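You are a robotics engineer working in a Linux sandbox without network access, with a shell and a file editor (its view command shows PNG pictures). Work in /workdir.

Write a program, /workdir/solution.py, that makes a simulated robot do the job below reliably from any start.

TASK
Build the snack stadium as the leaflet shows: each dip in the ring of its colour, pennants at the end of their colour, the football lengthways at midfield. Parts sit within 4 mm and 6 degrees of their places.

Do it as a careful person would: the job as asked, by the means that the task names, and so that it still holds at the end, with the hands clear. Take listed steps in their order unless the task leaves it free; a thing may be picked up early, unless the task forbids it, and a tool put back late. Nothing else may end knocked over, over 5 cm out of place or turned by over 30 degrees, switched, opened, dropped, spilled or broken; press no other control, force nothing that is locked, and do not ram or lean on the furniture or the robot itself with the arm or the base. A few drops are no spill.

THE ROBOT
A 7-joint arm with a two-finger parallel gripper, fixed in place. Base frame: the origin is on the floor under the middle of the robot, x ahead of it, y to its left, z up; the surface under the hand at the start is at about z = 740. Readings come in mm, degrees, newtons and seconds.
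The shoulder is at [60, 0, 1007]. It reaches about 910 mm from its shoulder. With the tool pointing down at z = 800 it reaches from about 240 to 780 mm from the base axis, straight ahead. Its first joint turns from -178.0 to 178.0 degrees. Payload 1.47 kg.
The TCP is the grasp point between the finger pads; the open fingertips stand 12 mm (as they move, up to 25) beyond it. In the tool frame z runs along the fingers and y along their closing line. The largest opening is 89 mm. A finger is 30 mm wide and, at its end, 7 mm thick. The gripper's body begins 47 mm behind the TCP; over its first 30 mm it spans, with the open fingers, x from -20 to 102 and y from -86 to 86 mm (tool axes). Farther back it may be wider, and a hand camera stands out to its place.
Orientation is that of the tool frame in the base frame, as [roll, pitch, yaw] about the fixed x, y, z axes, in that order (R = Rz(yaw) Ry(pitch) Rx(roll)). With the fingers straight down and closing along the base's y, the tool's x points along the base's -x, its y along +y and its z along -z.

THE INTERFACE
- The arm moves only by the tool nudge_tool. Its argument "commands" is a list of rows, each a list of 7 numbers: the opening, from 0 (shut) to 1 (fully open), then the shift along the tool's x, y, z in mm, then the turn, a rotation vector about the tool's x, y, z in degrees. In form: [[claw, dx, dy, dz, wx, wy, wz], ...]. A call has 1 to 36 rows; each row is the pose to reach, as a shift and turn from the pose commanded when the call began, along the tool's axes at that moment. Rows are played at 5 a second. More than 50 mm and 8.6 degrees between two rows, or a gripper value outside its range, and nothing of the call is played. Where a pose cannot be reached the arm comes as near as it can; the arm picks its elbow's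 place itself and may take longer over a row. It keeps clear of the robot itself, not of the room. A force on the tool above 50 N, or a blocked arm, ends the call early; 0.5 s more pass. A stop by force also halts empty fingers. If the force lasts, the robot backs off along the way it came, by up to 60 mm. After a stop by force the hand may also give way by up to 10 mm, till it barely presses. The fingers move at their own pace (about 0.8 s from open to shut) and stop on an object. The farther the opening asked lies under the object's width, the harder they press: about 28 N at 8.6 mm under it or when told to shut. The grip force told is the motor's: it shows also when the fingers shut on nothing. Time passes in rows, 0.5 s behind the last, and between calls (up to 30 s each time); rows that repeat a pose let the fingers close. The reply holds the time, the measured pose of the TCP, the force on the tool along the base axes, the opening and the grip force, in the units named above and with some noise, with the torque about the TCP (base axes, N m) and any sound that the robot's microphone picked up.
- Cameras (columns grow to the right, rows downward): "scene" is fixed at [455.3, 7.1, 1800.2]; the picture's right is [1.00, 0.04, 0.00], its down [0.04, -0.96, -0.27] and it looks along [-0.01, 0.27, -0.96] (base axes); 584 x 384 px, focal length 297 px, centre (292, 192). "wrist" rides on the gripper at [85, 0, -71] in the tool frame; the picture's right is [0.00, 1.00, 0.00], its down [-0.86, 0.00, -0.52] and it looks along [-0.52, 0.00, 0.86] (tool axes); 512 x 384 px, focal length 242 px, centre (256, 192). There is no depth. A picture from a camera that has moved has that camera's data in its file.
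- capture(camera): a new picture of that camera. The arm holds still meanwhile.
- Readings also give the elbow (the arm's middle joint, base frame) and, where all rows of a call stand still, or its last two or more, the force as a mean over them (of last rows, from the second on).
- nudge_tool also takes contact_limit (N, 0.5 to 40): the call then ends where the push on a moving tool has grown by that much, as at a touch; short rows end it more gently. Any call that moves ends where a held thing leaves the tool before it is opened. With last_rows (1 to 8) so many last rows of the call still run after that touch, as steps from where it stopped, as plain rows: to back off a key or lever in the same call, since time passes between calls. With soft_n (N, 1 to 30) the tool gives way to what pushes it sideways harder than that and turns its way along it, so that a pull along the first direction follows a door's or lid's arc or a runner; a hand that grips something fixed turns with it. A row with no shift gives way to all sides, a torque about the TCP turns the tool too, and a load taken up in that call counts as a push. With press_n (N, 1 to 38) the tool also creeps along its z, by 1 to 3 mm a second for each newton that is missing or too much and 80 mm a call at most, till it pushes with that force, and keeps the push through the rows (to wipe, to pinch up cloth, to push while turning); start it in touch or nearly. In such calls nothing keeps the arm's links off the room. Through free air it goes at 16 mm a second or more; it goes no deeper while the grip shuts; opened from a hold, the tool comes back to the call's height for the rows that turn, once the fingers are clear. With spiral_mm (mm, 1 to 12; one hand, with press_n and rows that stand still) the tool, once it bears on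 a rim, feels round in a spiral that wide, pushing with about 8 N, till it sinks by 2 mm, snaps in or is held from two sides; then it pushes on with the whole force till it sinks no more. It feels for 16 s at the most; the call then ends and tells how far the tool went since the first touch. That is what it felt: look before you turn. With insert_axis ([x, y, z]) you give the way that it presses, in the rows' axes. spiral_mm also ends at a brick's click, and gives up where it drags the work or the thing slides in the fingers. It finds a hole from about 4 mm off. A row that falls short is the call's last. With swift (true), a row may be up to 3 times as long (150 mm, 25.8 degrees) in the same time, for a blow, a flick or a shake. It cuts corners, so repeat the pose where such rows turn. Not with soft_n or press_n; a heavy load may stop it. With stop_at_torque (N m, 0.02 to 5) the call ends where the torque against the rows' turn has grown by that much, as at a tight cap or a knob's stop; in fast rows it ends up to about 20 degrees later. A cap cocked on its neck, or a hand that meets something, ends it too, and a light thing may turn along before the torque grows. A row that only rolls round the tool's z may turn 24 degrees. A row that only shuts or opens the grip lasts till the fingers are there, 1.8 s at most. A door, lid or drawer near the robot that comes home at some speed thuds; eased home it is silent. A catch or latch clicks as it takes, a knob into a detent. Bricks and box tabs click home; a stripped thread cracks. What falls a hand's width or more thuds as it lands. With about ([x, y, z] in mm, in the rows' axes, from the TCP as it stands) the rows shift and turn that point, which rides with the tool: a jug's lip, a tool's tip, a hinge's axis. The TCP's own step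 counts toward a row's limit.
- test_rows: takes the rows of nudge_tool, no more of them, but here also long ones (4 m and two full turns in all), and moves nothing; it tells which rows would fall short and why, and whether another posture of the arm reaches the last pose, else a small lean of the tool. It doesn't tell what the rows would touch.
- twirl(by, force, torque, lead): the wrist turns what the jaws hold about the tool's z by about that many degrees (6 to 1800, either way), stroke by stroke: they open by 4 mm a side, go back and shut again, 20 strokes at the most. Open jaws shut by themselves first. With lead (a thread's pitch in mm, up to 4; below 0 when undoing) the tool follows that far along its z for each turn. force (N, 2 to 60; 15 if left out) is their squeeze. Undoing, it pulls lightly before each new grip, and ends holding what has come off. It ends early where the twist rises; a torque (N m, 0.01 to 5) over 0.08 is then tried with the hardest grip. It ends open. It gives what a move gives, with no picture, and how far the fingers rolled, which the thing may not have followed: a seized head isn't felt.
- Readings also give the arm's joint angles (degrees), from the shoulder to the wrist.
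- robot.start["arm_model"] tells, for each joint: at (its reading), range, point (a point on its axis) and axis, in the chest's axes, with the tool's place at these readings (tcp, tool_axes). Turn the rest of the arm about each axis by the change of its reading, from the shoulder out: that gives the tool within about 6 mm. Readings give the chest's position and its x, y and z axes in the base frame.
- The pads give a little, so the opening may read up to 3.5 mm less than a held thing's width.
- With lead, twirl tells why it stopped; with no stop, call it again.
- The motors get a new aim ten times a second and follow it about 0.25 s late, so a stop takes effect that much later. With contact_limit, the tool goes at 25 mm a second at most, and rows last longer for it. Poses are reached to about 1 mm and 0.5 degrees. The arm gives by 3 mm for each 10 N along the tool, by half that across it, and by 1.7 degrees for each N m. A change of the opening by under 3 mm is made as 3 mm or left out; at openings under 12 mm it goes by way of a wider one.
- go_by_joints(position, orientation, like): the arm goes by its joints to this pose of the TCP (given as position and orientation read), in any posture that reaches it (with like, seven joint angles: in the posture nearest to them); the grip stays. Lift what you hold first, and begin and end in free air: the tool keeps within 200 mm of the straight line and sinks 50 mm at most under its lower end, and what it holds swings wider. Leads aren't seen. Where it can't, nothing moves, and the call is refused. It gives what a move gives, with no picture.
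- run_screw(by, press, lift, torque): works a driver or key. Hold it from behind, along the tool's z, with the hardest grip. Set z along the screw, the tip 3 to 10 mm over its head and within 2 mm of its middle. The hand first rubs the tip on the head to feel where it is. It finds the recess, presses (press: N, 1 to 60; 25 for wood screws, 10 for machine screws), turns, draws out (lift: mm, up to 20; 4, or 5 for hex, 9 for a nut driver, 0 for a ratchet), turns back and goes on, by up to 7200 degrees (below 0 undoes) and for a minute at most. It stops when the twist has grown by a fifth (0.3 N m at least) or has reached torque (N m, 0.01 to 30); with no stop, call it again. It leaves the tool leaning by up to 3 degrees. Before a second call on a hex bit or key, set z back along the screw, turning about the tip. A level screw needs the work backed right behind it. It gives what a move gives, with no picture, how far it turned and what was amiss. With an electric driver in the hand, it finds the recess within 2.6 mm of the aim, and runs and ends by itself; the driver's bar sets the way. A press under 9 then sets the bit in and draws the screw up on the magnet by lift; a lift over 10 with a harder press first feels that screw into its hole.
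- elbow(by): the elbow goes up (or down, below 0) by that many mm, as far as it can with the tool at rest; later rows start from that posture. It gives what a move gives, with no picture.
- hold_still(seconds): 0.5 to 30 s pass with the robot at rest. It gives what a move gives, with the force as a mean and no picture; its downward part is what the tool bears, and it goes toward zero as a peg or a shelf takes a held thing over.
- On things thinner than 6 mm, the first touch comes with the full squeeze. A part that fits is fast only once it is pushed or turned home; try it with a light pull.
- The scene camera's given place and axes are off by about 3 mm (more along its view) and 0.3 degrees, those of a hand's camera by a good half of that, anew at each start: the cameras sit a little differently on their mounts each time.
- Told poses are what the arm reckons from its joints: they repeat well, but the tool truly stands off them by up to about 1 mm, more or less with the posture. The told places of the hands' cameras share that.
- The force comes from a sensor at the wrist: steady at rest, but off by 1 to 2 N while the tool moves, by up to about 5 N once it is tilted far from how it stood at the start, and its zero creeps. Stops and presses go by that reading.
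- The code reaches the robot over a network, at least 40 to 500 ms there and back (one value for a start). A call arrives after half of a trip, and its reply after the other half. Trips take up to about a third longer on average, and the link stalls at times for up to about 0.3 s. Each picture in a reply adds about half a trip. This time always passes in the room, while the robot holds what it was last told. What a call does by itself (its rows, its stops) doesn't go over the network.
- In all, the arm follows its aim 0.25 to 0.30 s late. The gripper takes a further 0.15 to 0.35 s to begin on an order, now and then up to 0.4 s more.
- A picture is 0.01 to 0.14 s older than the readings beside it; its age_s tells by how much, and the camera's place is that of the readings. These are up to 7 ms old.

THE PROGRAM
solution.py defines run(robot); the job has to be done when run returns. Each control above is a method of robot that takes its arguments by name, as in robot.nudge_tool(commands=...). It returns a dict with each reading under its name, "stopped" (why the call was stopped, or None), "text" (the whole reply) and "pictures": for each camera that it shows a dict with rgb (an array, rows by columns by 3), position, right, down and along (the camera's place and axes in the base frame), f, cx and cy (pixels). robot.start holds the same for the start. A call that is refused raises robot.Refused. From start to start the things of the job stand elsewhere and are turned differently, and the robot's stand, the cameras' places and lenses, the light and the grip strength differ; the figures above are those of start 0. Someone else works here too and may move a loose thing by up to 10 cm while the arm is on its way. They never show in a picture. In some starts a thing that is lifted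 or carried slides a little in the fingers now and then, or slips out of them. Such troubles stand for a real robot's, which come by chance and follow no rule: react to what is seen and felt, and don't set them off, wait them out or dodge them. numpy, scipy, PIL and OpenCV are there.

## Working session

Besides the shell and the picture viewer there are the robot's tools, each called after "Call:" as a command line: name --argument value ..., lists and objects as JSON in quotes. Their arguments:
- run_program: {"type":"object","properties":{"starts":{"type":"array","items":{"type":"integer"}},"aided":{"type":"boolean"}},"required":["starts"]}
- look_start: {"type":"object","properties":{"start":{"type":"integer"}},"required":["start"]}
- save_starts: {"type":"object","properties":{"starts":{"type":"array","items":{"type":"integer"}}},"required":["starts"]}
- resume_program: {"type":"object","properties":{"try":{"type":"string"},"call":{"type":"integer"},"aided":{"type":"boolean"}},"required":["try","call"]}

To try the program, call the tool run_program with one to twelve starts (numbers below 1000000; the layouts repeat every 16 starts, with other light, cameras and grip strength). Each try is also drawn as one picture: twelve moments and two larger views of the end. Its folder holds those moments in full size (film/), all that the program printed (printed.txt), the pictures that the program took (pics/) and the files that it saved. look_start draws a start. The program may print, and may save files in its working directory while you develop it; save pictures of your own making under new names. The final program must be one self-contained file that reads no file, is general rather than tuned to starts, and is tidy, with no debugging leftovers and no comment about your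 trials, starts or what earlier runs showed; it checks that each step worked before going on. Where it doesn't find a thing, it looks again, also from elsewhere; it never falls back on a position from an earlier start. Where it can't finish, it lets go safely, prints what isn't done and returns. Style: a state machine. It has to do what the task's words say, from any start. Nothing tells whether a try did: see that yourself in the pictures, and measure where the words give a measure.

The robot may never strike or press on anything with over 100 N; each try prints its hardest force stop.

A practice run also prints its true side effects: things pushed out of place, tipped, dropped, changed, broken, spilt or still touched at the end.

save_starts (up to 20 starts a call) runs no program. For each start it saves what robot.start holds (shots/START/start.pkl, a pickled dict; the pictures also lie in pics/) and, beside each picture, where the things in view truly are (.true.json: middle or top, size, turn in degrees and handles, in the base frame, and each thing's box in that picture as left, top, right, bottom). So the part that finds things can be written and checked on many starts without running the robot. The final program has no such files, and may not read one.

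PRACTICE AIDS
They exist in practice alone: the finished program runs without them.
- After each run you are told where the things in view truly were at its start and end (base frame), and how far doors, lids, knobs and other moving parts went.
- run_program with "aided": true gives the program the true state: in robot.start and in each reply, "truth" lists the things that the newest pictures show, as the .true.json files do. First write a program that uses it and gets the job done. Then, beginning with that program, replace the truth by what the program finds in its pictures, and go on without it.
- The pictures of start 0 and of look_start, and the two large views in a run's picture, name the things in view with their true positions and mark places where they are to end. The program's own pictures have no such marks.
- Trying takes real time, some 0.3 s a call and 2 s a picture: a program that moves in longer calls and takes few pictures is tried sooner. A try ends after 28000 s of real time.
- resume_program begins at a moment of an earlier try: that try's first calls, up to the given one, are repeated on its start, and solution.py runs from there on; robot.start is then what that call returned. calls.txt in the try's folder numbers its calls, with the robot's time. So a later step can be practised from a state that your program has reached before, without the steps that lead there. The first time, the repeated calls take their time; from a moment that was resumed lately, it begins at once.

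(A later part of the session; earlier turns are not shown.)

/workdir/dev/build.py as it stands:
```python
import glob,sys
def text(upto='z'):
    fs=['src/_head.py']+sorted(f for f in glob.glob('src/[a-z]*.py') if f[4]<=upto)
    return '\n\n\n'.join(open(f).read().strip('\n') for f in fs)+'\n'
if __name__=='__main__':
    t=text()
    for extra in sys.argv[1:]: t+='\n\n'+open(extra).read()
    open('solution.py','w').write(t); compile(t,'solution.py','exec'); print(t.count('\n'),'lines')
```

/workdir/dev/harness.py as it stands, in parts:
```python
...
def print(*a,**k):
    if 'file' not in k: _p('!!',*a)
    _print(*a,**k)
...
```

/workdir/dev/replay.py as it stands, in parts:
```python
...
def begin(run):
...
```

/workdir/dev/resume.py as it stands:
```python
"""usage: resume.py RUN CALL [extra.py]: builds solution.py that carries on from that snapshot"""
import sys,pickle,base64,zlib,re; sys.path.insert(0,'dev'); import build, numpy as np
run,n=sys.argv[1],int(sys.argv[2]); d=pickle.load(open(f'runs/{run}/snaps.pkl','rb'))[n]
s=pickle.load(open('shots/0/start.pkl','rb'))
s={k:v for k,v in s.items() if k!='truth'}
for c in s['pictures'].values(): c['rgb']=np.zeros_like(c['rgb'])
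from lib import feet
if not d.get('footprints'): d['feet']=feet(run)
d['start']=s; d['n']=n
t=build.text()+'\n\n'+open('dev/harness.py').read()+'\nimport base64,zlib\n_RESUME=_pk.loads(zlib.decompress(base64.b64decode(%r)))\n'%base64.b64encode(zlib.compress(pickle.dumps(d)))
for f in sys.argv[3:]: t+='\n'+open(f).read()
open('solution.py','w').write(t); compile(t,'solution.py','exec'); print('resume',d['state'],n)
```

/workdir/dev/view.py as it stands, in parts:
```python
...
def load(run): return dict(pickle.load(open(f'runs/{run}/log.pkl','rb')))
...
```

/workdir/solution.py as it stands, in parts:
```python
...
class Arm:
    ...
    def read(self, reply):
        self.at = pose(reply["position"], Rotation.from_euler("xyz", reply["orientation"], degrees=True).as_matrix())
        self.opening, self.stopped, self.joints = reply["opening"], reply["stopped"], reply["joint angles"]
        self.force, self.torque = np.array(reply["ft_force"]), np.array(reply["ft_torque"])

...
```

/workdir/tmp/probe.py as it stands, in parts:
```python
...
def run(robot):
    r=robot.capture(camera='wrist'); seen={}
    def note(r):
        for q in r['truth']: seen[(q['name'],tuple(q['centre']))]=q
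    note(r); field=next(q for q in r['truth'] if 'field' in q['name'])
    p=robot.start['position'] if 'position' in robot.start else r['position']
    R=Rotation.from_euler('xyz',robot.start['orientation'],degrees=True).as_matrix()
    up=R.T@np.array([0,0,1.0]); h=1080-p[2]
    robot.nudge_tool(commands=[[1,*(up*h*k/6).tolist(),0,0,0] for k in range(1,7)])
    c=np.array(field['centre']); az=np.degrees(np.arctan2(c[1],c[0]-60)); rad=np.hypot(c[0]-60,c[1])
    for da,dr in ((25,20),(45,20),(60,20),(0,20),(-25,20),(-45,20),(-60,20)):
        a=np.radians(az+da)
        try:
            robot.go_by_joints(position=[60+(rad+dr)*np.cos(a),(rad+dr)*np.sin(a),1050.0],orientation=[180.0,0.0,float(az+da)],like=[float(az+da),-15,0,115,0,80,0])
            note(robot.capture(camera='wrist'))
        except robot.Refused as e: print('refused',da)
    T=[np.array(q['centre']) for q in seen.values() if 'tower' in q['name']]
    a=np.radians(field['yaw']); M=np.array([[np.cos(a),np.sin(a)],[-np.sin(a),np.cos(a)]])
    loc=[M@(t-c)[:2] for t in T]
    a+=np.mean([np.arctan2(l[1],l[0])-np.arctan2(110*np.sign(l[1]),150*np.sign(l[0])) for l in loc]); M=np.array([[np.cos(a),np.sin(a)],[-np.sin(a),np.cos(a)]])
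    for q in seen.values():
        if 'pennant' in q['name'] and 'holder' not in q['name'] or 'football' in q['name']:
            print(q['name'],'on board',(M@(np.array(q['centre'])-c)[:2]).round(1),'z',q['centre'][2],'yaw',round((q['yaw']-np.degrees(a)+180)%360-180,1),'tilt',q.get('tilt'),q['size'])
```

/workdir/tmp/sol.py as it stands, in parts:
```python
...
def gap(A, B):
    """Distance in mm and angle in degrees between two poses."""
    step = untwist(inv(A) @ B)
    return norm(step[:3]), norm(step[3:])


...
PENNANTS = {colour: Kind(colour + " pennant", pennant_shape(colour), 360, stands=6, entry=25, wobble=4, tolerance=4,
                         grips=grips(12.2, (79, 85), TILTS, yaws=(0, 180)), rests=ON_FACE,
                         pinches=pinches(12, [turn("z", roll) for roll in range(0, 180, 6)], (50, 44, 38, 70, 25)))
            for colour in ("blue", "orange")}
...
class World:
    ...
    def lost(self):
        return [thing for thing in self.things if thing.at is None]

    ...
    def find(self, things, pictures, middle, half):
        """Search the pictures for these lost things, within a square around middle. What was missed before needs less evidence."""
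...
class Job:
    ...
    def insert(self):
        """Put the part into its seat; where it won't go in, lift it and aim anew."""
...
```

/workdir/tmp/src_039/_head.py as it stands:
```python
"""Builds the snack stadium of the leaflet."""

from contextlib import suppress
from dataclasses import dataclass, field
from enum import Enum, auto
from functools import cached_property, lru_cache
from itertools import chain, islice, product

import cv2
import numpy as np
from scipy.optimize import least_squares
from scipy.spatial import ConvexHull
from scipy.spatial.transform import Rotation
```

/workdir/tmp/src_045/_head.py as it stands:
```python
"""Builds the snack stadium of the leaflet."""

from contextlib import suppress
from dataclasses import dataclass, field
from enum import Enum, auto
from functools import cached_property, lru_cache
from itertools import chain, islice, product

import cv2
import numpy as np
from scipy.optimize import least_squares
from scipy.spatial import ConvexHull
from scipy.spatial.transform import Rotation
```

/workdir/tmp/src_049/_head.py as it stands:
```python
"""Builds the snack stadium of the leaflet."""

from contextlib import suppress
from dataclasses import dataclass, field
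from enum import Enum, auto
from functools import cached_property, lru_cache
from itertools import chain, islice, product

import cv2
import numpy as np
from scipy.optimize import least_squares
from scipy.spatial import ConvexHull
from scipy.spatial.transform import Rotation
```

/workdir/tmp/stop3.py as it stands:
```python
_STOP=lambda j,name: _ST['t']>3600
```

View /workdir/tmp/o.png

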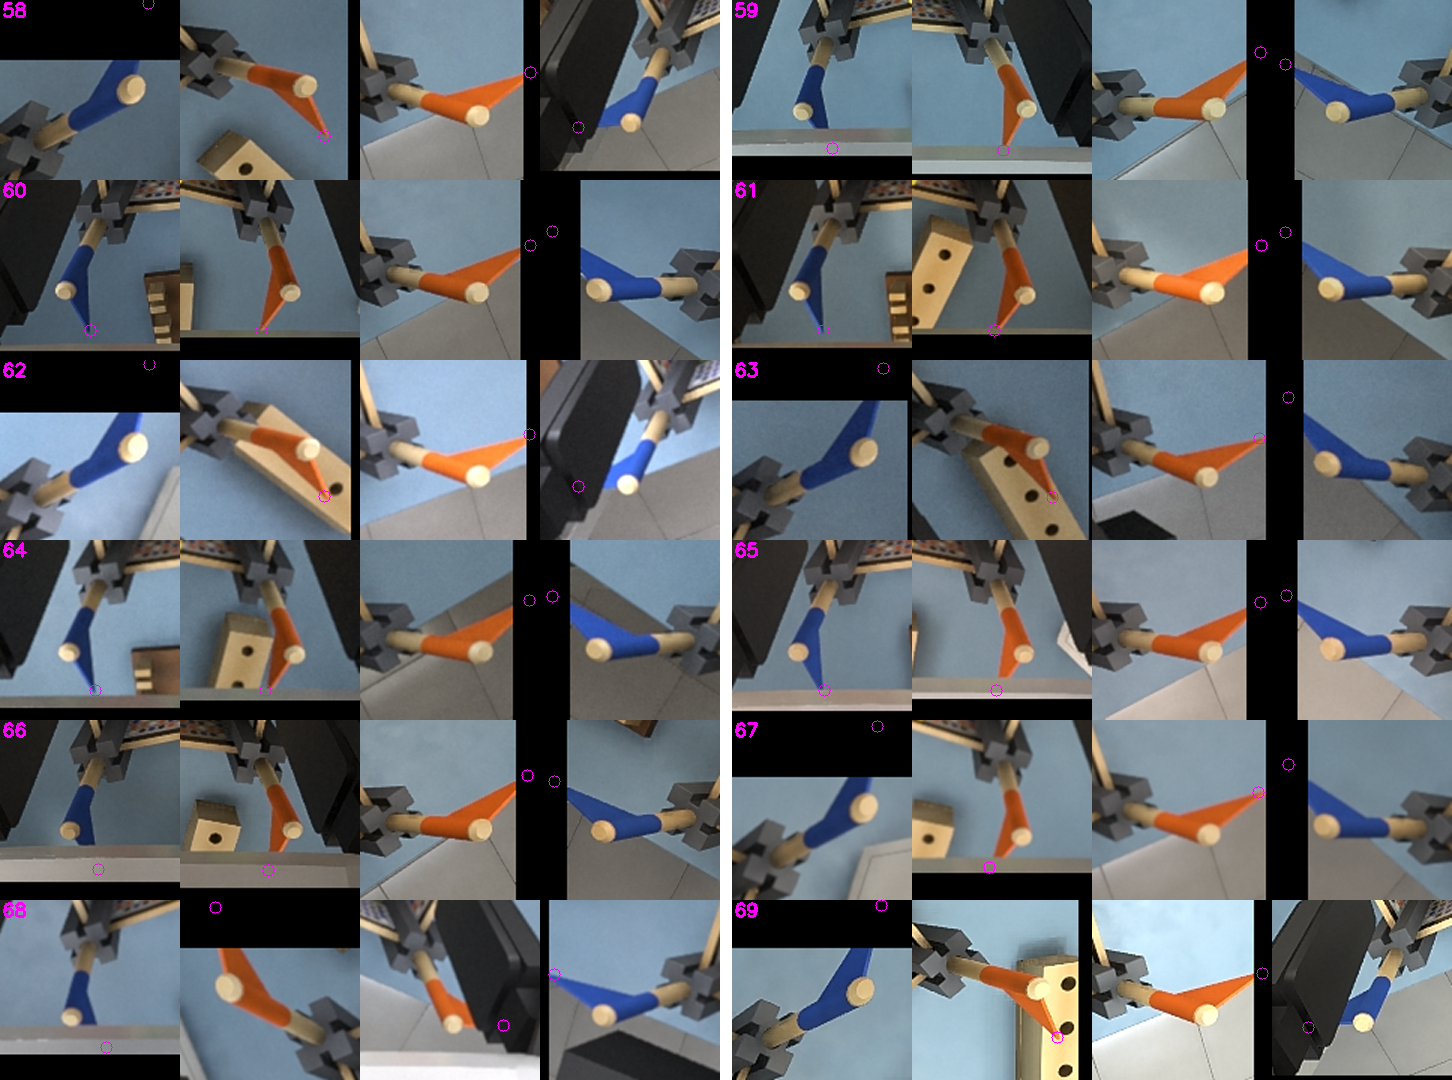

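```bash
cd /workdir; grep -h "placed football" runs/04[89]_*/debug.txt | cut -c1-90; grep -A26 "the football at" runs/049_start48/debug.txt | cut -c1-170
```

```text
 407.9    placed football [-0.67 -0.3   0.26  0.    0.02 -0.45] OK
 473.2    placed football [-0.16  0.17  0.16 -0.    0.02 -0.01] OK
 396.3    placed football [-0.47 -0.55  0.12  0.    0.    0.58] OK
 415.9    placed football [ 0.16  0.01  0.17 -0.    0.01 -0.2 ] OK
 376.1    placed football [-0.64 -0.3   0.16  0.    0.01  0.46] OK
 447.3    placed football [-0.08 -0.33  0.11  0.    0.   -0.93] OK
 365.7    placed football [-0.16 -0.11  0.22  0.    0.01  1.45] OK
 408.8    placed football [-0.99 -1.4   0.06  0.01 -0.01  0.76] OK
 472.7    placed football [-0.53 -0.22  0.23  0.    0.02  0.14] OK
 385.0    placed football [-0.57  0.32  0.13 -0.    0.   -0.33] OK
 526.1    placed football [ 0.05 -0.49  0.23  0.    0.01 -1.11] OK
 639.7    placed football [ 0.01 -0.78  0.06  0.01 -0.    0.21] OK
 410.4    placed football [-0.69 -0.08  0.15  0.   -0.    0.65] OK
 460.9    placed football [-0.87 -0.66  0.17  0.    0.   -0.7 ] OK
 416.9    placed football [-1.    0.49  0.22 -0.    0.01  0.19] OK
 453.1    placed football [-1.09 -0.73  0.14  0.    0.   -0.21] OK
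 430.5    placed football [-0.66  0.23  0.21 -0.    0.01 -0.44] OK
 409.9    placed football [ 0.95 -0.55  0.04  0.    0.02  0.07] OK
 393.6    placed football [-0.89 -1.35  0.08  0.01 -0.    0.05] OK
 471.4    placed football [-1.23  0.09  0.15 -0.   -0.    0.16] OK
 479.7    the football at (0, 0) on the board cost 1.5 grip 0.0 pick 0.1 place 1.4 open 63/63 at [ 0.  0. 29.] w 43  back 0 0 pick [ -1. 556. 768.  37.   0.  -0.] place [
 479.7 APPROACH call 217
 487.5    pic 64 call 219
 487.5      fit football s1.00 p0.90 n54 [ 0.   -0.34  0.25  0.    0.   -0.05]
 493.7    pic 65 call 222
 493.7      fit football s0.68 p0.73 n50 [ 0.29 -0.42 -0.1  -0.   -0.    0.92]
 498.8    pic 66 call 225
 498.8      fit football s0.67 p0.62 n42 [-0.26  0.16 -0.05 -0.   -0.    0.51]
 498.8 GRASP call 225
 501.6    c226 4  z768.3 F[0.0, 0.2, 0.5] M[-0.01, 0.01, 0.03] w43.2 g13 
 503.8    c227 5 co5 z797.4 F[-0.5, 0.2, -0.9] M[-0.03, -0.08, 0.01] w43.2 g13 
 503.8 CARRY call 227
 513.0 ALIGN call 229
 513.0    pic 67 call 230
 513.0      held s0.94 n41 [ 0.22  0.03 -0.54 -0.   -0.04  0.99] 
 513.0      fit board s0.97 p0.82 n170 [ 0.55 -0.57  0.07 -0.06  0.06  0.05]
 516.9    pic 68 call 233
 516.9      held s0.91 n41 [ 0.31  0.03 -0.51 -0.   -0.02  0.74] 
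 516.9      fit board s0.90 p0.83 n161 [-0.38 -0.13  0.05 -0.   -0.02 -0.01]
 516.9 INSERT call 233
 519.4    c234 4 co3 [-0.18 -0.42 -1.16  0.06 -0.02 -0.18] F[0.43 0.28 0.  ] M[-0.05  0.08  0.02] w43.2 g12 stopped in row 4: TOUCH
 520.9    c235 3  [-0.18 -0.42 -1.16  0.06 -0.02 -0.18] F[ 0.28  0.14 -0.1 ] M[-0.03  0.07  0.01] w43.2 g12 
 520.9 RELEASE call 235 [ 23  15  23 134 -11  32 -81]
 523.0    c236 4  z780.1 F[-0.4, -0.1, -0.3] M[0.0, -0.07, 0.01] w63.2 g0 
 526.1    c237 11  z840.8 F[-0.2, 0.2, -0.3] M[-0.05, -0.04, 0.01] w63.2 g0 
 526.1 VERIFY call 237
 526.1    pic 69 call 238
```

```bash
cd /workdir; cat runs/050_start64/pics/000_scene.json; python - <<'E'
import json
t=open('tmp/probe.py').read()
a=t.index("    for da,dr in"); b=t.index("    T=[np.array")
cam=json.load(open('runs/050_start64/pics/000_scene.json'))['position']
t=t[:a]+'''    cam=np.array(%r)
    for z in (1120.0,1260.0):
      for out in (60,130,200):
        for side in (-150,-75,0,75,150):
            a=np.radians(az); q=c+side*np.array([-np.sin(a),np.cos(a),0]); q=q+(cam-q)*(z-q[2])/(cam[2]-q[2])
            h=np.arctan2(q[1],q[0]-60); q=q+out*np.array([np.cos(h),np.sin(h),0])
            if np.hypot(q[0]-60,q[1])>600: continue
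            try:
                robot.go_by_joints(position=q.tolist(),orientation=[180.0,-75.0,float(np.degrees(h))],like=[float(np.degrees(h)),-15,0,115,0,20,0])
                r=robot.capture(camera='wrist'); note(r); print(z,out,side,len(r['truth']),[x['name'] for x in r['truth']][-2:])
            except robot.Refused as e: print('refused',z,out,side)
''' % cam + t[b:]
open('tmp/probe2.py','w').write(t); compile(t,'p','exec')
E
cp tmp/probe2.py solution.py
```

```text
{"position": [211.1, 310.9, 1846.3], "right": [-0.3284, -0.9445, 0.0], "down": [-0.9322, 0.3241, -0.1612], "along": [0.1523, -0.0529, -0.9869], "f": 342.6, "cx": 292.0, "cy": 192.0, "age_s": 0.11}
```

Call:
resume_program --try "050_start64" --call 525 --aided true

```text
start 64: the program ran to its end; ended at 1089 s after 48 calls; force stops 0; side effects: none; picture: runs/053_start64/film.png
truly, at the start (base frame, mm): stadium field middle [363.0, 322.0, 761.0], turned -45.0 degrees; corner tower middle [128.0, 437.0, 778.0], turned -80.0 degrees; corner tower middle [226.0, 529.0, 778.0], turned -32.0 degrees; corner tower middle [502.0, 532.0, 778.0], turned 21.0 degrees; corner tower middle [356.0, 610.0, 778.0], turned -23.0 degrees; long stadium wall middle [174.0, 572.0, 777.0], turned 41.0 degrees; long stadium wall middle [148.0, 602.0, 777.0], turned 41.0 degrees; short stadium wall middle [121.0, 632.0, 777.0], turned 41.0 degrees; short stadium wall middle [95.0, 662.0, 777.0], turned 41.0 degrees; salsa dip middle [512.0, 170.0, 758.0], turned -45.0 degrees; guacamole dip middle [463.0, 105.0, 758.0], turned -74.0 degrees; queso dip middle [604.0, 77.0, 758.0], turned -42.0 degrees; sour cream dip middle [508.0, 19.0, 758.0], turned -41.0 degrees; goal post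 middle [765.0, 302.0, 792.0], turned -16.0 degrees; goal post middle [617.0, 332.0, 792.0], turned -180.0 degrees; scoreboard middle [617.0, 151.0, 767.0], turned 131.0 degrees
truly, at the end (base frame, mm): stadium field middle [363.0, 322.0, 761.0], turned -45.0 degrees; corner tower middle [334.0, 506.0, 789.0], turned -134.0 degrees; corner tower middle [547.0, 295.0, 789.0], turned -45.0 degrees; corner tower middle [179.0, 349.0, 789.0], turned 46.0 degrees; corner tower middle [393.0, 139.0, 789.0], turned -43.0 degrees; long stadium wall middle [441.0, 400.0, 781.0], turned 136.0 degrees; short stadium wall middle [469.0, 217.0, 781.0], turned 45.0 degrees; short stadium wall middle [256.0, 427.0, 781.0], turned 45.0 degrees; guacamole dip middle [460.0, 333.0, 770.0], turned -125.0 degrees; goal post middle [282.0, 401.0, 804.0], turned -45.0 degrees; goal post middle [444.0, 243.0, 804.0], turned 136.0 degrees; orange pennant middle [408.0, 123.0, 847.0], turned -44.0 degrees; blue pennant middle [318.0, 521.0, 847.0], turned 136.0 degrees; orange pennant middle [562.0, 280.0, 847.0], turned -45.0 degrees
1120.0 60 -150 16 ['goal post', 'scoreboard']
1120.0 60 -75 16 ['goal post', 'scoreboard']
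1120.0 60 0 16 ['scoreboard', 'orange pennant']
1120.0 60 75 16 ['orange pennant', 'blue pennant']
1120.0 60 150 16 ['orange pennant', 'blue pennant']
1120.0 130 -150 16 ['scoreboard', 'orange pennant']
1120.0 130 -75 16 ['scoreboard', 'orange pennant']
1120.0 130 0 16 ['scoreboard', 'orange pennant']
1120.0 130 75 16 ['orange pennant', 'blue pennant']
1120.0 130 150 16 ['orange pennant', 'blue pennant']
1260.0 60 -150 16 ['goal post', 'scoreboard']
1260.0 60 -75 16 ['goal post', 'scoreboard']
1260.0 60 0 16 ['scoreboard', 'orange pennant']
1260.0 60 75 16 ['scoreboard', 'orange pennant']
1260.0 60 150 16 ['orange pennant', 'blue pennant']
1260.0 130 -150 16 ['scoreboard', 'orange pennant']
1260.0 130 -75 16 ['scoreboard', 'orange pennant']
1260.0 130 0 16 ['scoreboard', 'orange pennant']
1260.0 130 75 16 ['orange pennant', 'blue pennant']
1260.0 130 150 16 ['orange pennant', 'blue pennant']
1260.0 200 -150 16 ['orange pennant', 'blue pennant']
1260.0 200 -75 16 ['orange pennant', 'blue pennant']
1260.0 200 0 16 ['orange pennant', 'blue pennant']
orange pennant on board [ 171.8 -110.1] z 847.0 yaw 0.6 tilt 0 [56.0, 12.0, 90.0]
blue pennant on board [-171.8  110.1] z 847.0 yaw -179.4 tilt 0 [56.0, 12.0, 90.0]
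```

```bash
cd /workdir; python dev/resume.py 049_start51 517 tmp/stop3.py
```

```text
resume verify 517
```

Call:
resume_program --try "049_start51" --call 517 --aided true

```text
start 51: the program ran to its end; ended at 1194 s after 85 calls; force stops 0; side effects: none; picture: runs/054_start51/film.png
truly, at the start (base frame, mm): stadium field middle [343.0, 400.0, 761.0], turned -45.0 degrees; corner tower middle [87.0, 438.0, 778.0], turned -43.0 degrees; corner tower middle [169.0, 546.0, 778.0], turned -145.0 degrees; corner tower middle [128.0, 483.0, 778.0], turned 111.0 degrees; corner tower middle [222.0, 590.0, 778.0], turned -7.0 degrees; long stadium wall middle [151.0, 636.0, 777.0], turned 43.0 degrees; long stadium wall middle [124.0, 666.0, 777.0], turned 43.0 degrees; short stadium wall middle [97.0, 695.0, 777.0], turned 43.0 degrees; short stadium wall middle [70.0, 725.0, 777.0], turned 43.0 degrees; salsa dip middle [477.0, 202.0, 758.0], turned -45.0 degrees; guacamole dip middle [417.0, 154.0, 758.0], turned 160.0 degrees; queso dip middle [528.0, 151.0, 758.0], turned -46.0 degrees; sour cream dip middle [460.0, 90.0, 758.0], turned 51.0 degrees; goal post middle [526.0, 461.0, 792.0], turned 32.0 degrees; goal post middle [598.0, 335.0, 792.0], turned -59.0 degrees; scoreboard middle [533.0, 246.0, 767.0], turned -30.0 degrees
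truly, at the end (base frame, mm): stadium field middle [343.0, 400.0, 761.0], turned -45.0 degrees; corner tower middle [527.0, 372.0, 789.0], turned -45.0 degrees; corner tower middle [371.0, 215.0, 789.0], turned -135.0 degrees; corner tower middle [159.0, 428.0, 789.0], turned 44.0 degrees; corner tower middle [315.0, 583.0, 789.0], turned -45.0 degrees; long stadium wall middle [265.0, 322.0, 781.0], turned 135.0 degrees; long stadium wall middle [420.0, 478.0, 781.0], turned 135.0 degrees; short stadium wall middle [449.0, 293.0, 781.0], turned 45.0 degrees; short stadium wall middle [237.0, 505.0, 781.0], turned 45.0 degrees; salsa dip middle [352.0, 497.0, 770.0], turned -17.0 degrees; guacamole dip middle [440.0, 409.0, 770.0], turned -152.0 degrees; queso dip middle [247.0, 391.0, 770.0], turned 76.0 degrees; sour cream dip middle [335.0, 303.0, 770.0], turned 108.0 degrees; goal post middle [263.0, 479.0, 804.0], turned -45.0 degrees; goal post middle [423.0, 320.0, 804.0], turned -45.0 degrees; scoreboard middle [420.0, 478.0, 823.0], turned 135.0 degrees
The snack stadium is built.
```

```bash
cd /workdir; grep -E "placed|final.*penn|the .* on the board|CRASH|EXAMINE" runs/054_start51/debug.txt | cut -c1-150; python - <<'E'
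import pickle
L=pickle.load(open('runs/054_start51/log.pkl','rb'))
for e in L:
    t=[(q['name'][:2],q['centre'],q['yaw']) for q in e['truth'] if 'penn' in q['name'] and 'holder' not in q['name'] and q['centre'][2]>830]
    if t: print(e['n'],e['state'],t)
E
python dev/build.py; cp solution.py tmp/clean_055.py; diff tmp/clean_050.py solution.py
```

```text
   0.0    placed orange pennant [ -0.85   0.28   0.24   0.09  -0.09 -10.35] BAD
   0.0    the orange pennant at (150, -110) on the board cost 0.7 grip 0.0 pick 0.4 place 0.3 open 32/32 at [ 0.  0. 79.] w 12  back 0 0 pick [ 35. 37
1084.2    placed orange pennant [-1.19  0.09  0.14  0.02 -0.06  0.1 ] OK
1084.2    the blue pennant at (-150, 110) on the board cost 1.4 grip 0.0 pick 1.1 place 0.3 open 32/32 at [ 0.  0. 79.] w 12  back 0 0 pick [ 18. 654.
1127.9    placed blue pennant [-1.06 -0.06  0.03  0.03 -0.01 -0.16] OK
1127.9    the orange pennant at (150, 110) on the board cost 1.1 grip 0.6 pick 0.1 place 0.3 open 32/32 at [-2.08 -0.   78.82] w 12  back 0 0 pick [ 1
1169.2    placed orange pennant [-2.42  0.31  0.16 -0.   -0.1  -0.3 ] OK
1189.3    final blue pennant [0.8 0.5]
1189.3    final orange pennant [1.1 0. ]
1189.3    final orange pennant [1.4 0.5]
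1189.3    final blue pennant [1.3 0.8]
531 align [('bl', [143.0, 444.0, 847.0], 134.0)]
534 align [('bl', [143.0, 444.0, 847.0], 134.0)]
544 approach [('bl', [143.0, 444.0, 847.0], 134.0), ('or', [387.0, 200.0, 847.0], -45.0)]
547 approach [('bl', [143.0, 444.0, 847.0], 134.0), ('or', [387.0, 200.0, 847.0], -45.0)]
550 approach [('bl', [143.0, 444.0, 847.0], 134.0), ('or', [387.0, 200.0, 847.0], -45.0)]
568 approach [('bl', [143.0, 444.0, 847.0], 134.0), ('or', [387.0, 200.0, 847.0], -45.0), ('bl', [299.0, 599.0, 847.0], 135.0)]
571 approach [('bl', [143.0, 444.0, 847.0], 134.0), ('or', [387.0, 200.0, 847.0], -45.0), ('bl', [299.0, 599.0, 847.0], 135.0)]
574 approach [('bl', [143.0, 444.0, 847.0], 134.0), ('or', [387.0, 200.0, 847.0], -45.0), ('bl', [299.0, 599.0, 847.0], 135.0)]
2177 lines
632a633,643
> def flag_headings(shape, at, pictures, others):
>     """The pennant, turned about its pole till its flag lies best on its colour: by a little, and by any angle."""
>     yaws, (paint, spots, _) = np.arange(-180, 180, 1.5), shape.spots[1]
>     poses = at @ twists(np.outer(yaws, np.eye(6)[5]))
>     points, scores = spots @ poses[:, :3, :3].transpose(0, 2, 1) + poses[:, None, :3, 3], np.zeros(len(yaws))
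>     for picture in pictures:
>         uv, covered = picture.project(points), hidden(points.reshape(-1, 3), picture.eye, others + picture.fingers, 0.5)
>         scores += (likeness(tint(sample(picture.image, uv)), paint) * (picture.inside(uv) & ~covered.reshape(len(yaws), -1))).sum(1)
>     return poses[np.unique([np.argmax(scores * (abs(yaws) < 30)), np.argmax(scores)])]
> 
> 
1110a1122,1125
>         if thing.kind in PENNANTS.values() and found.support > 0.3:
>             for start in flag_headings(thing.shape, found.at, pictures, others):
>                 other = fit(thing.shape, start, pictures, spread, others, reaches=(2.5, 1.5, 1.5))
>                 found = other if other.support * other.count > (found.support + 0.04) * max(found.count, other.count) else found
```

```bash
cd /workdir; cat > tmp/y5.py <<'E'
import sys,glob; sys.path.insert(0,'dev')
from replay import *
import sol; fh=sol.flag_headings
for r in sorted(glob.glob('runs/050_*')):
    res=[]
    for f in ((lambda *a:[]),fh):
        sol.flag_headings=f; W,a,b=begin(r[5:]); t0=time.time(); W.find(W.lost(),a,W.middle,600)
        res.append(([t.at for t in W.things if t.kind in PENNANTS.values()],[t.kind.name for t in W.lost()],time.time()-t0))
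    print(r[5:],res[0][1],res[1][1],'%.0f>%.0fs'%(res[0][2],res[1][2]),[None if B is None else np.round(min(gap(A,B) for A in res[0][0] if A is not None),1).tolist() for B in res[1][0]],flush=True)
E
timeout 570 python tmp/y5.py | grep -v gains; cmp solution.py tmp/clean_055.py && echo clean
```

```text
050_start58 [] [] 56>60s [[0.0, 0.0], [0.0, 0.0], [0.0, 0.0], [0.0, 0.0]]
050_start59 [] [] 52>57s [[0.0, 0.0], [0.0, 0.0], [0.0, 0.0], [0.0, 0.0]]
050_start60 [] [] 52>51s [[0.0, 0.0], [0.0, 0.0], [0.0, 0.0], [0.0, 0.0]]
050_start61 [] [] 51>55s [[0.0, 0.0], [0.0, 0.0], [0.0, 0.0], [0.0, 0.0]]
clean
```

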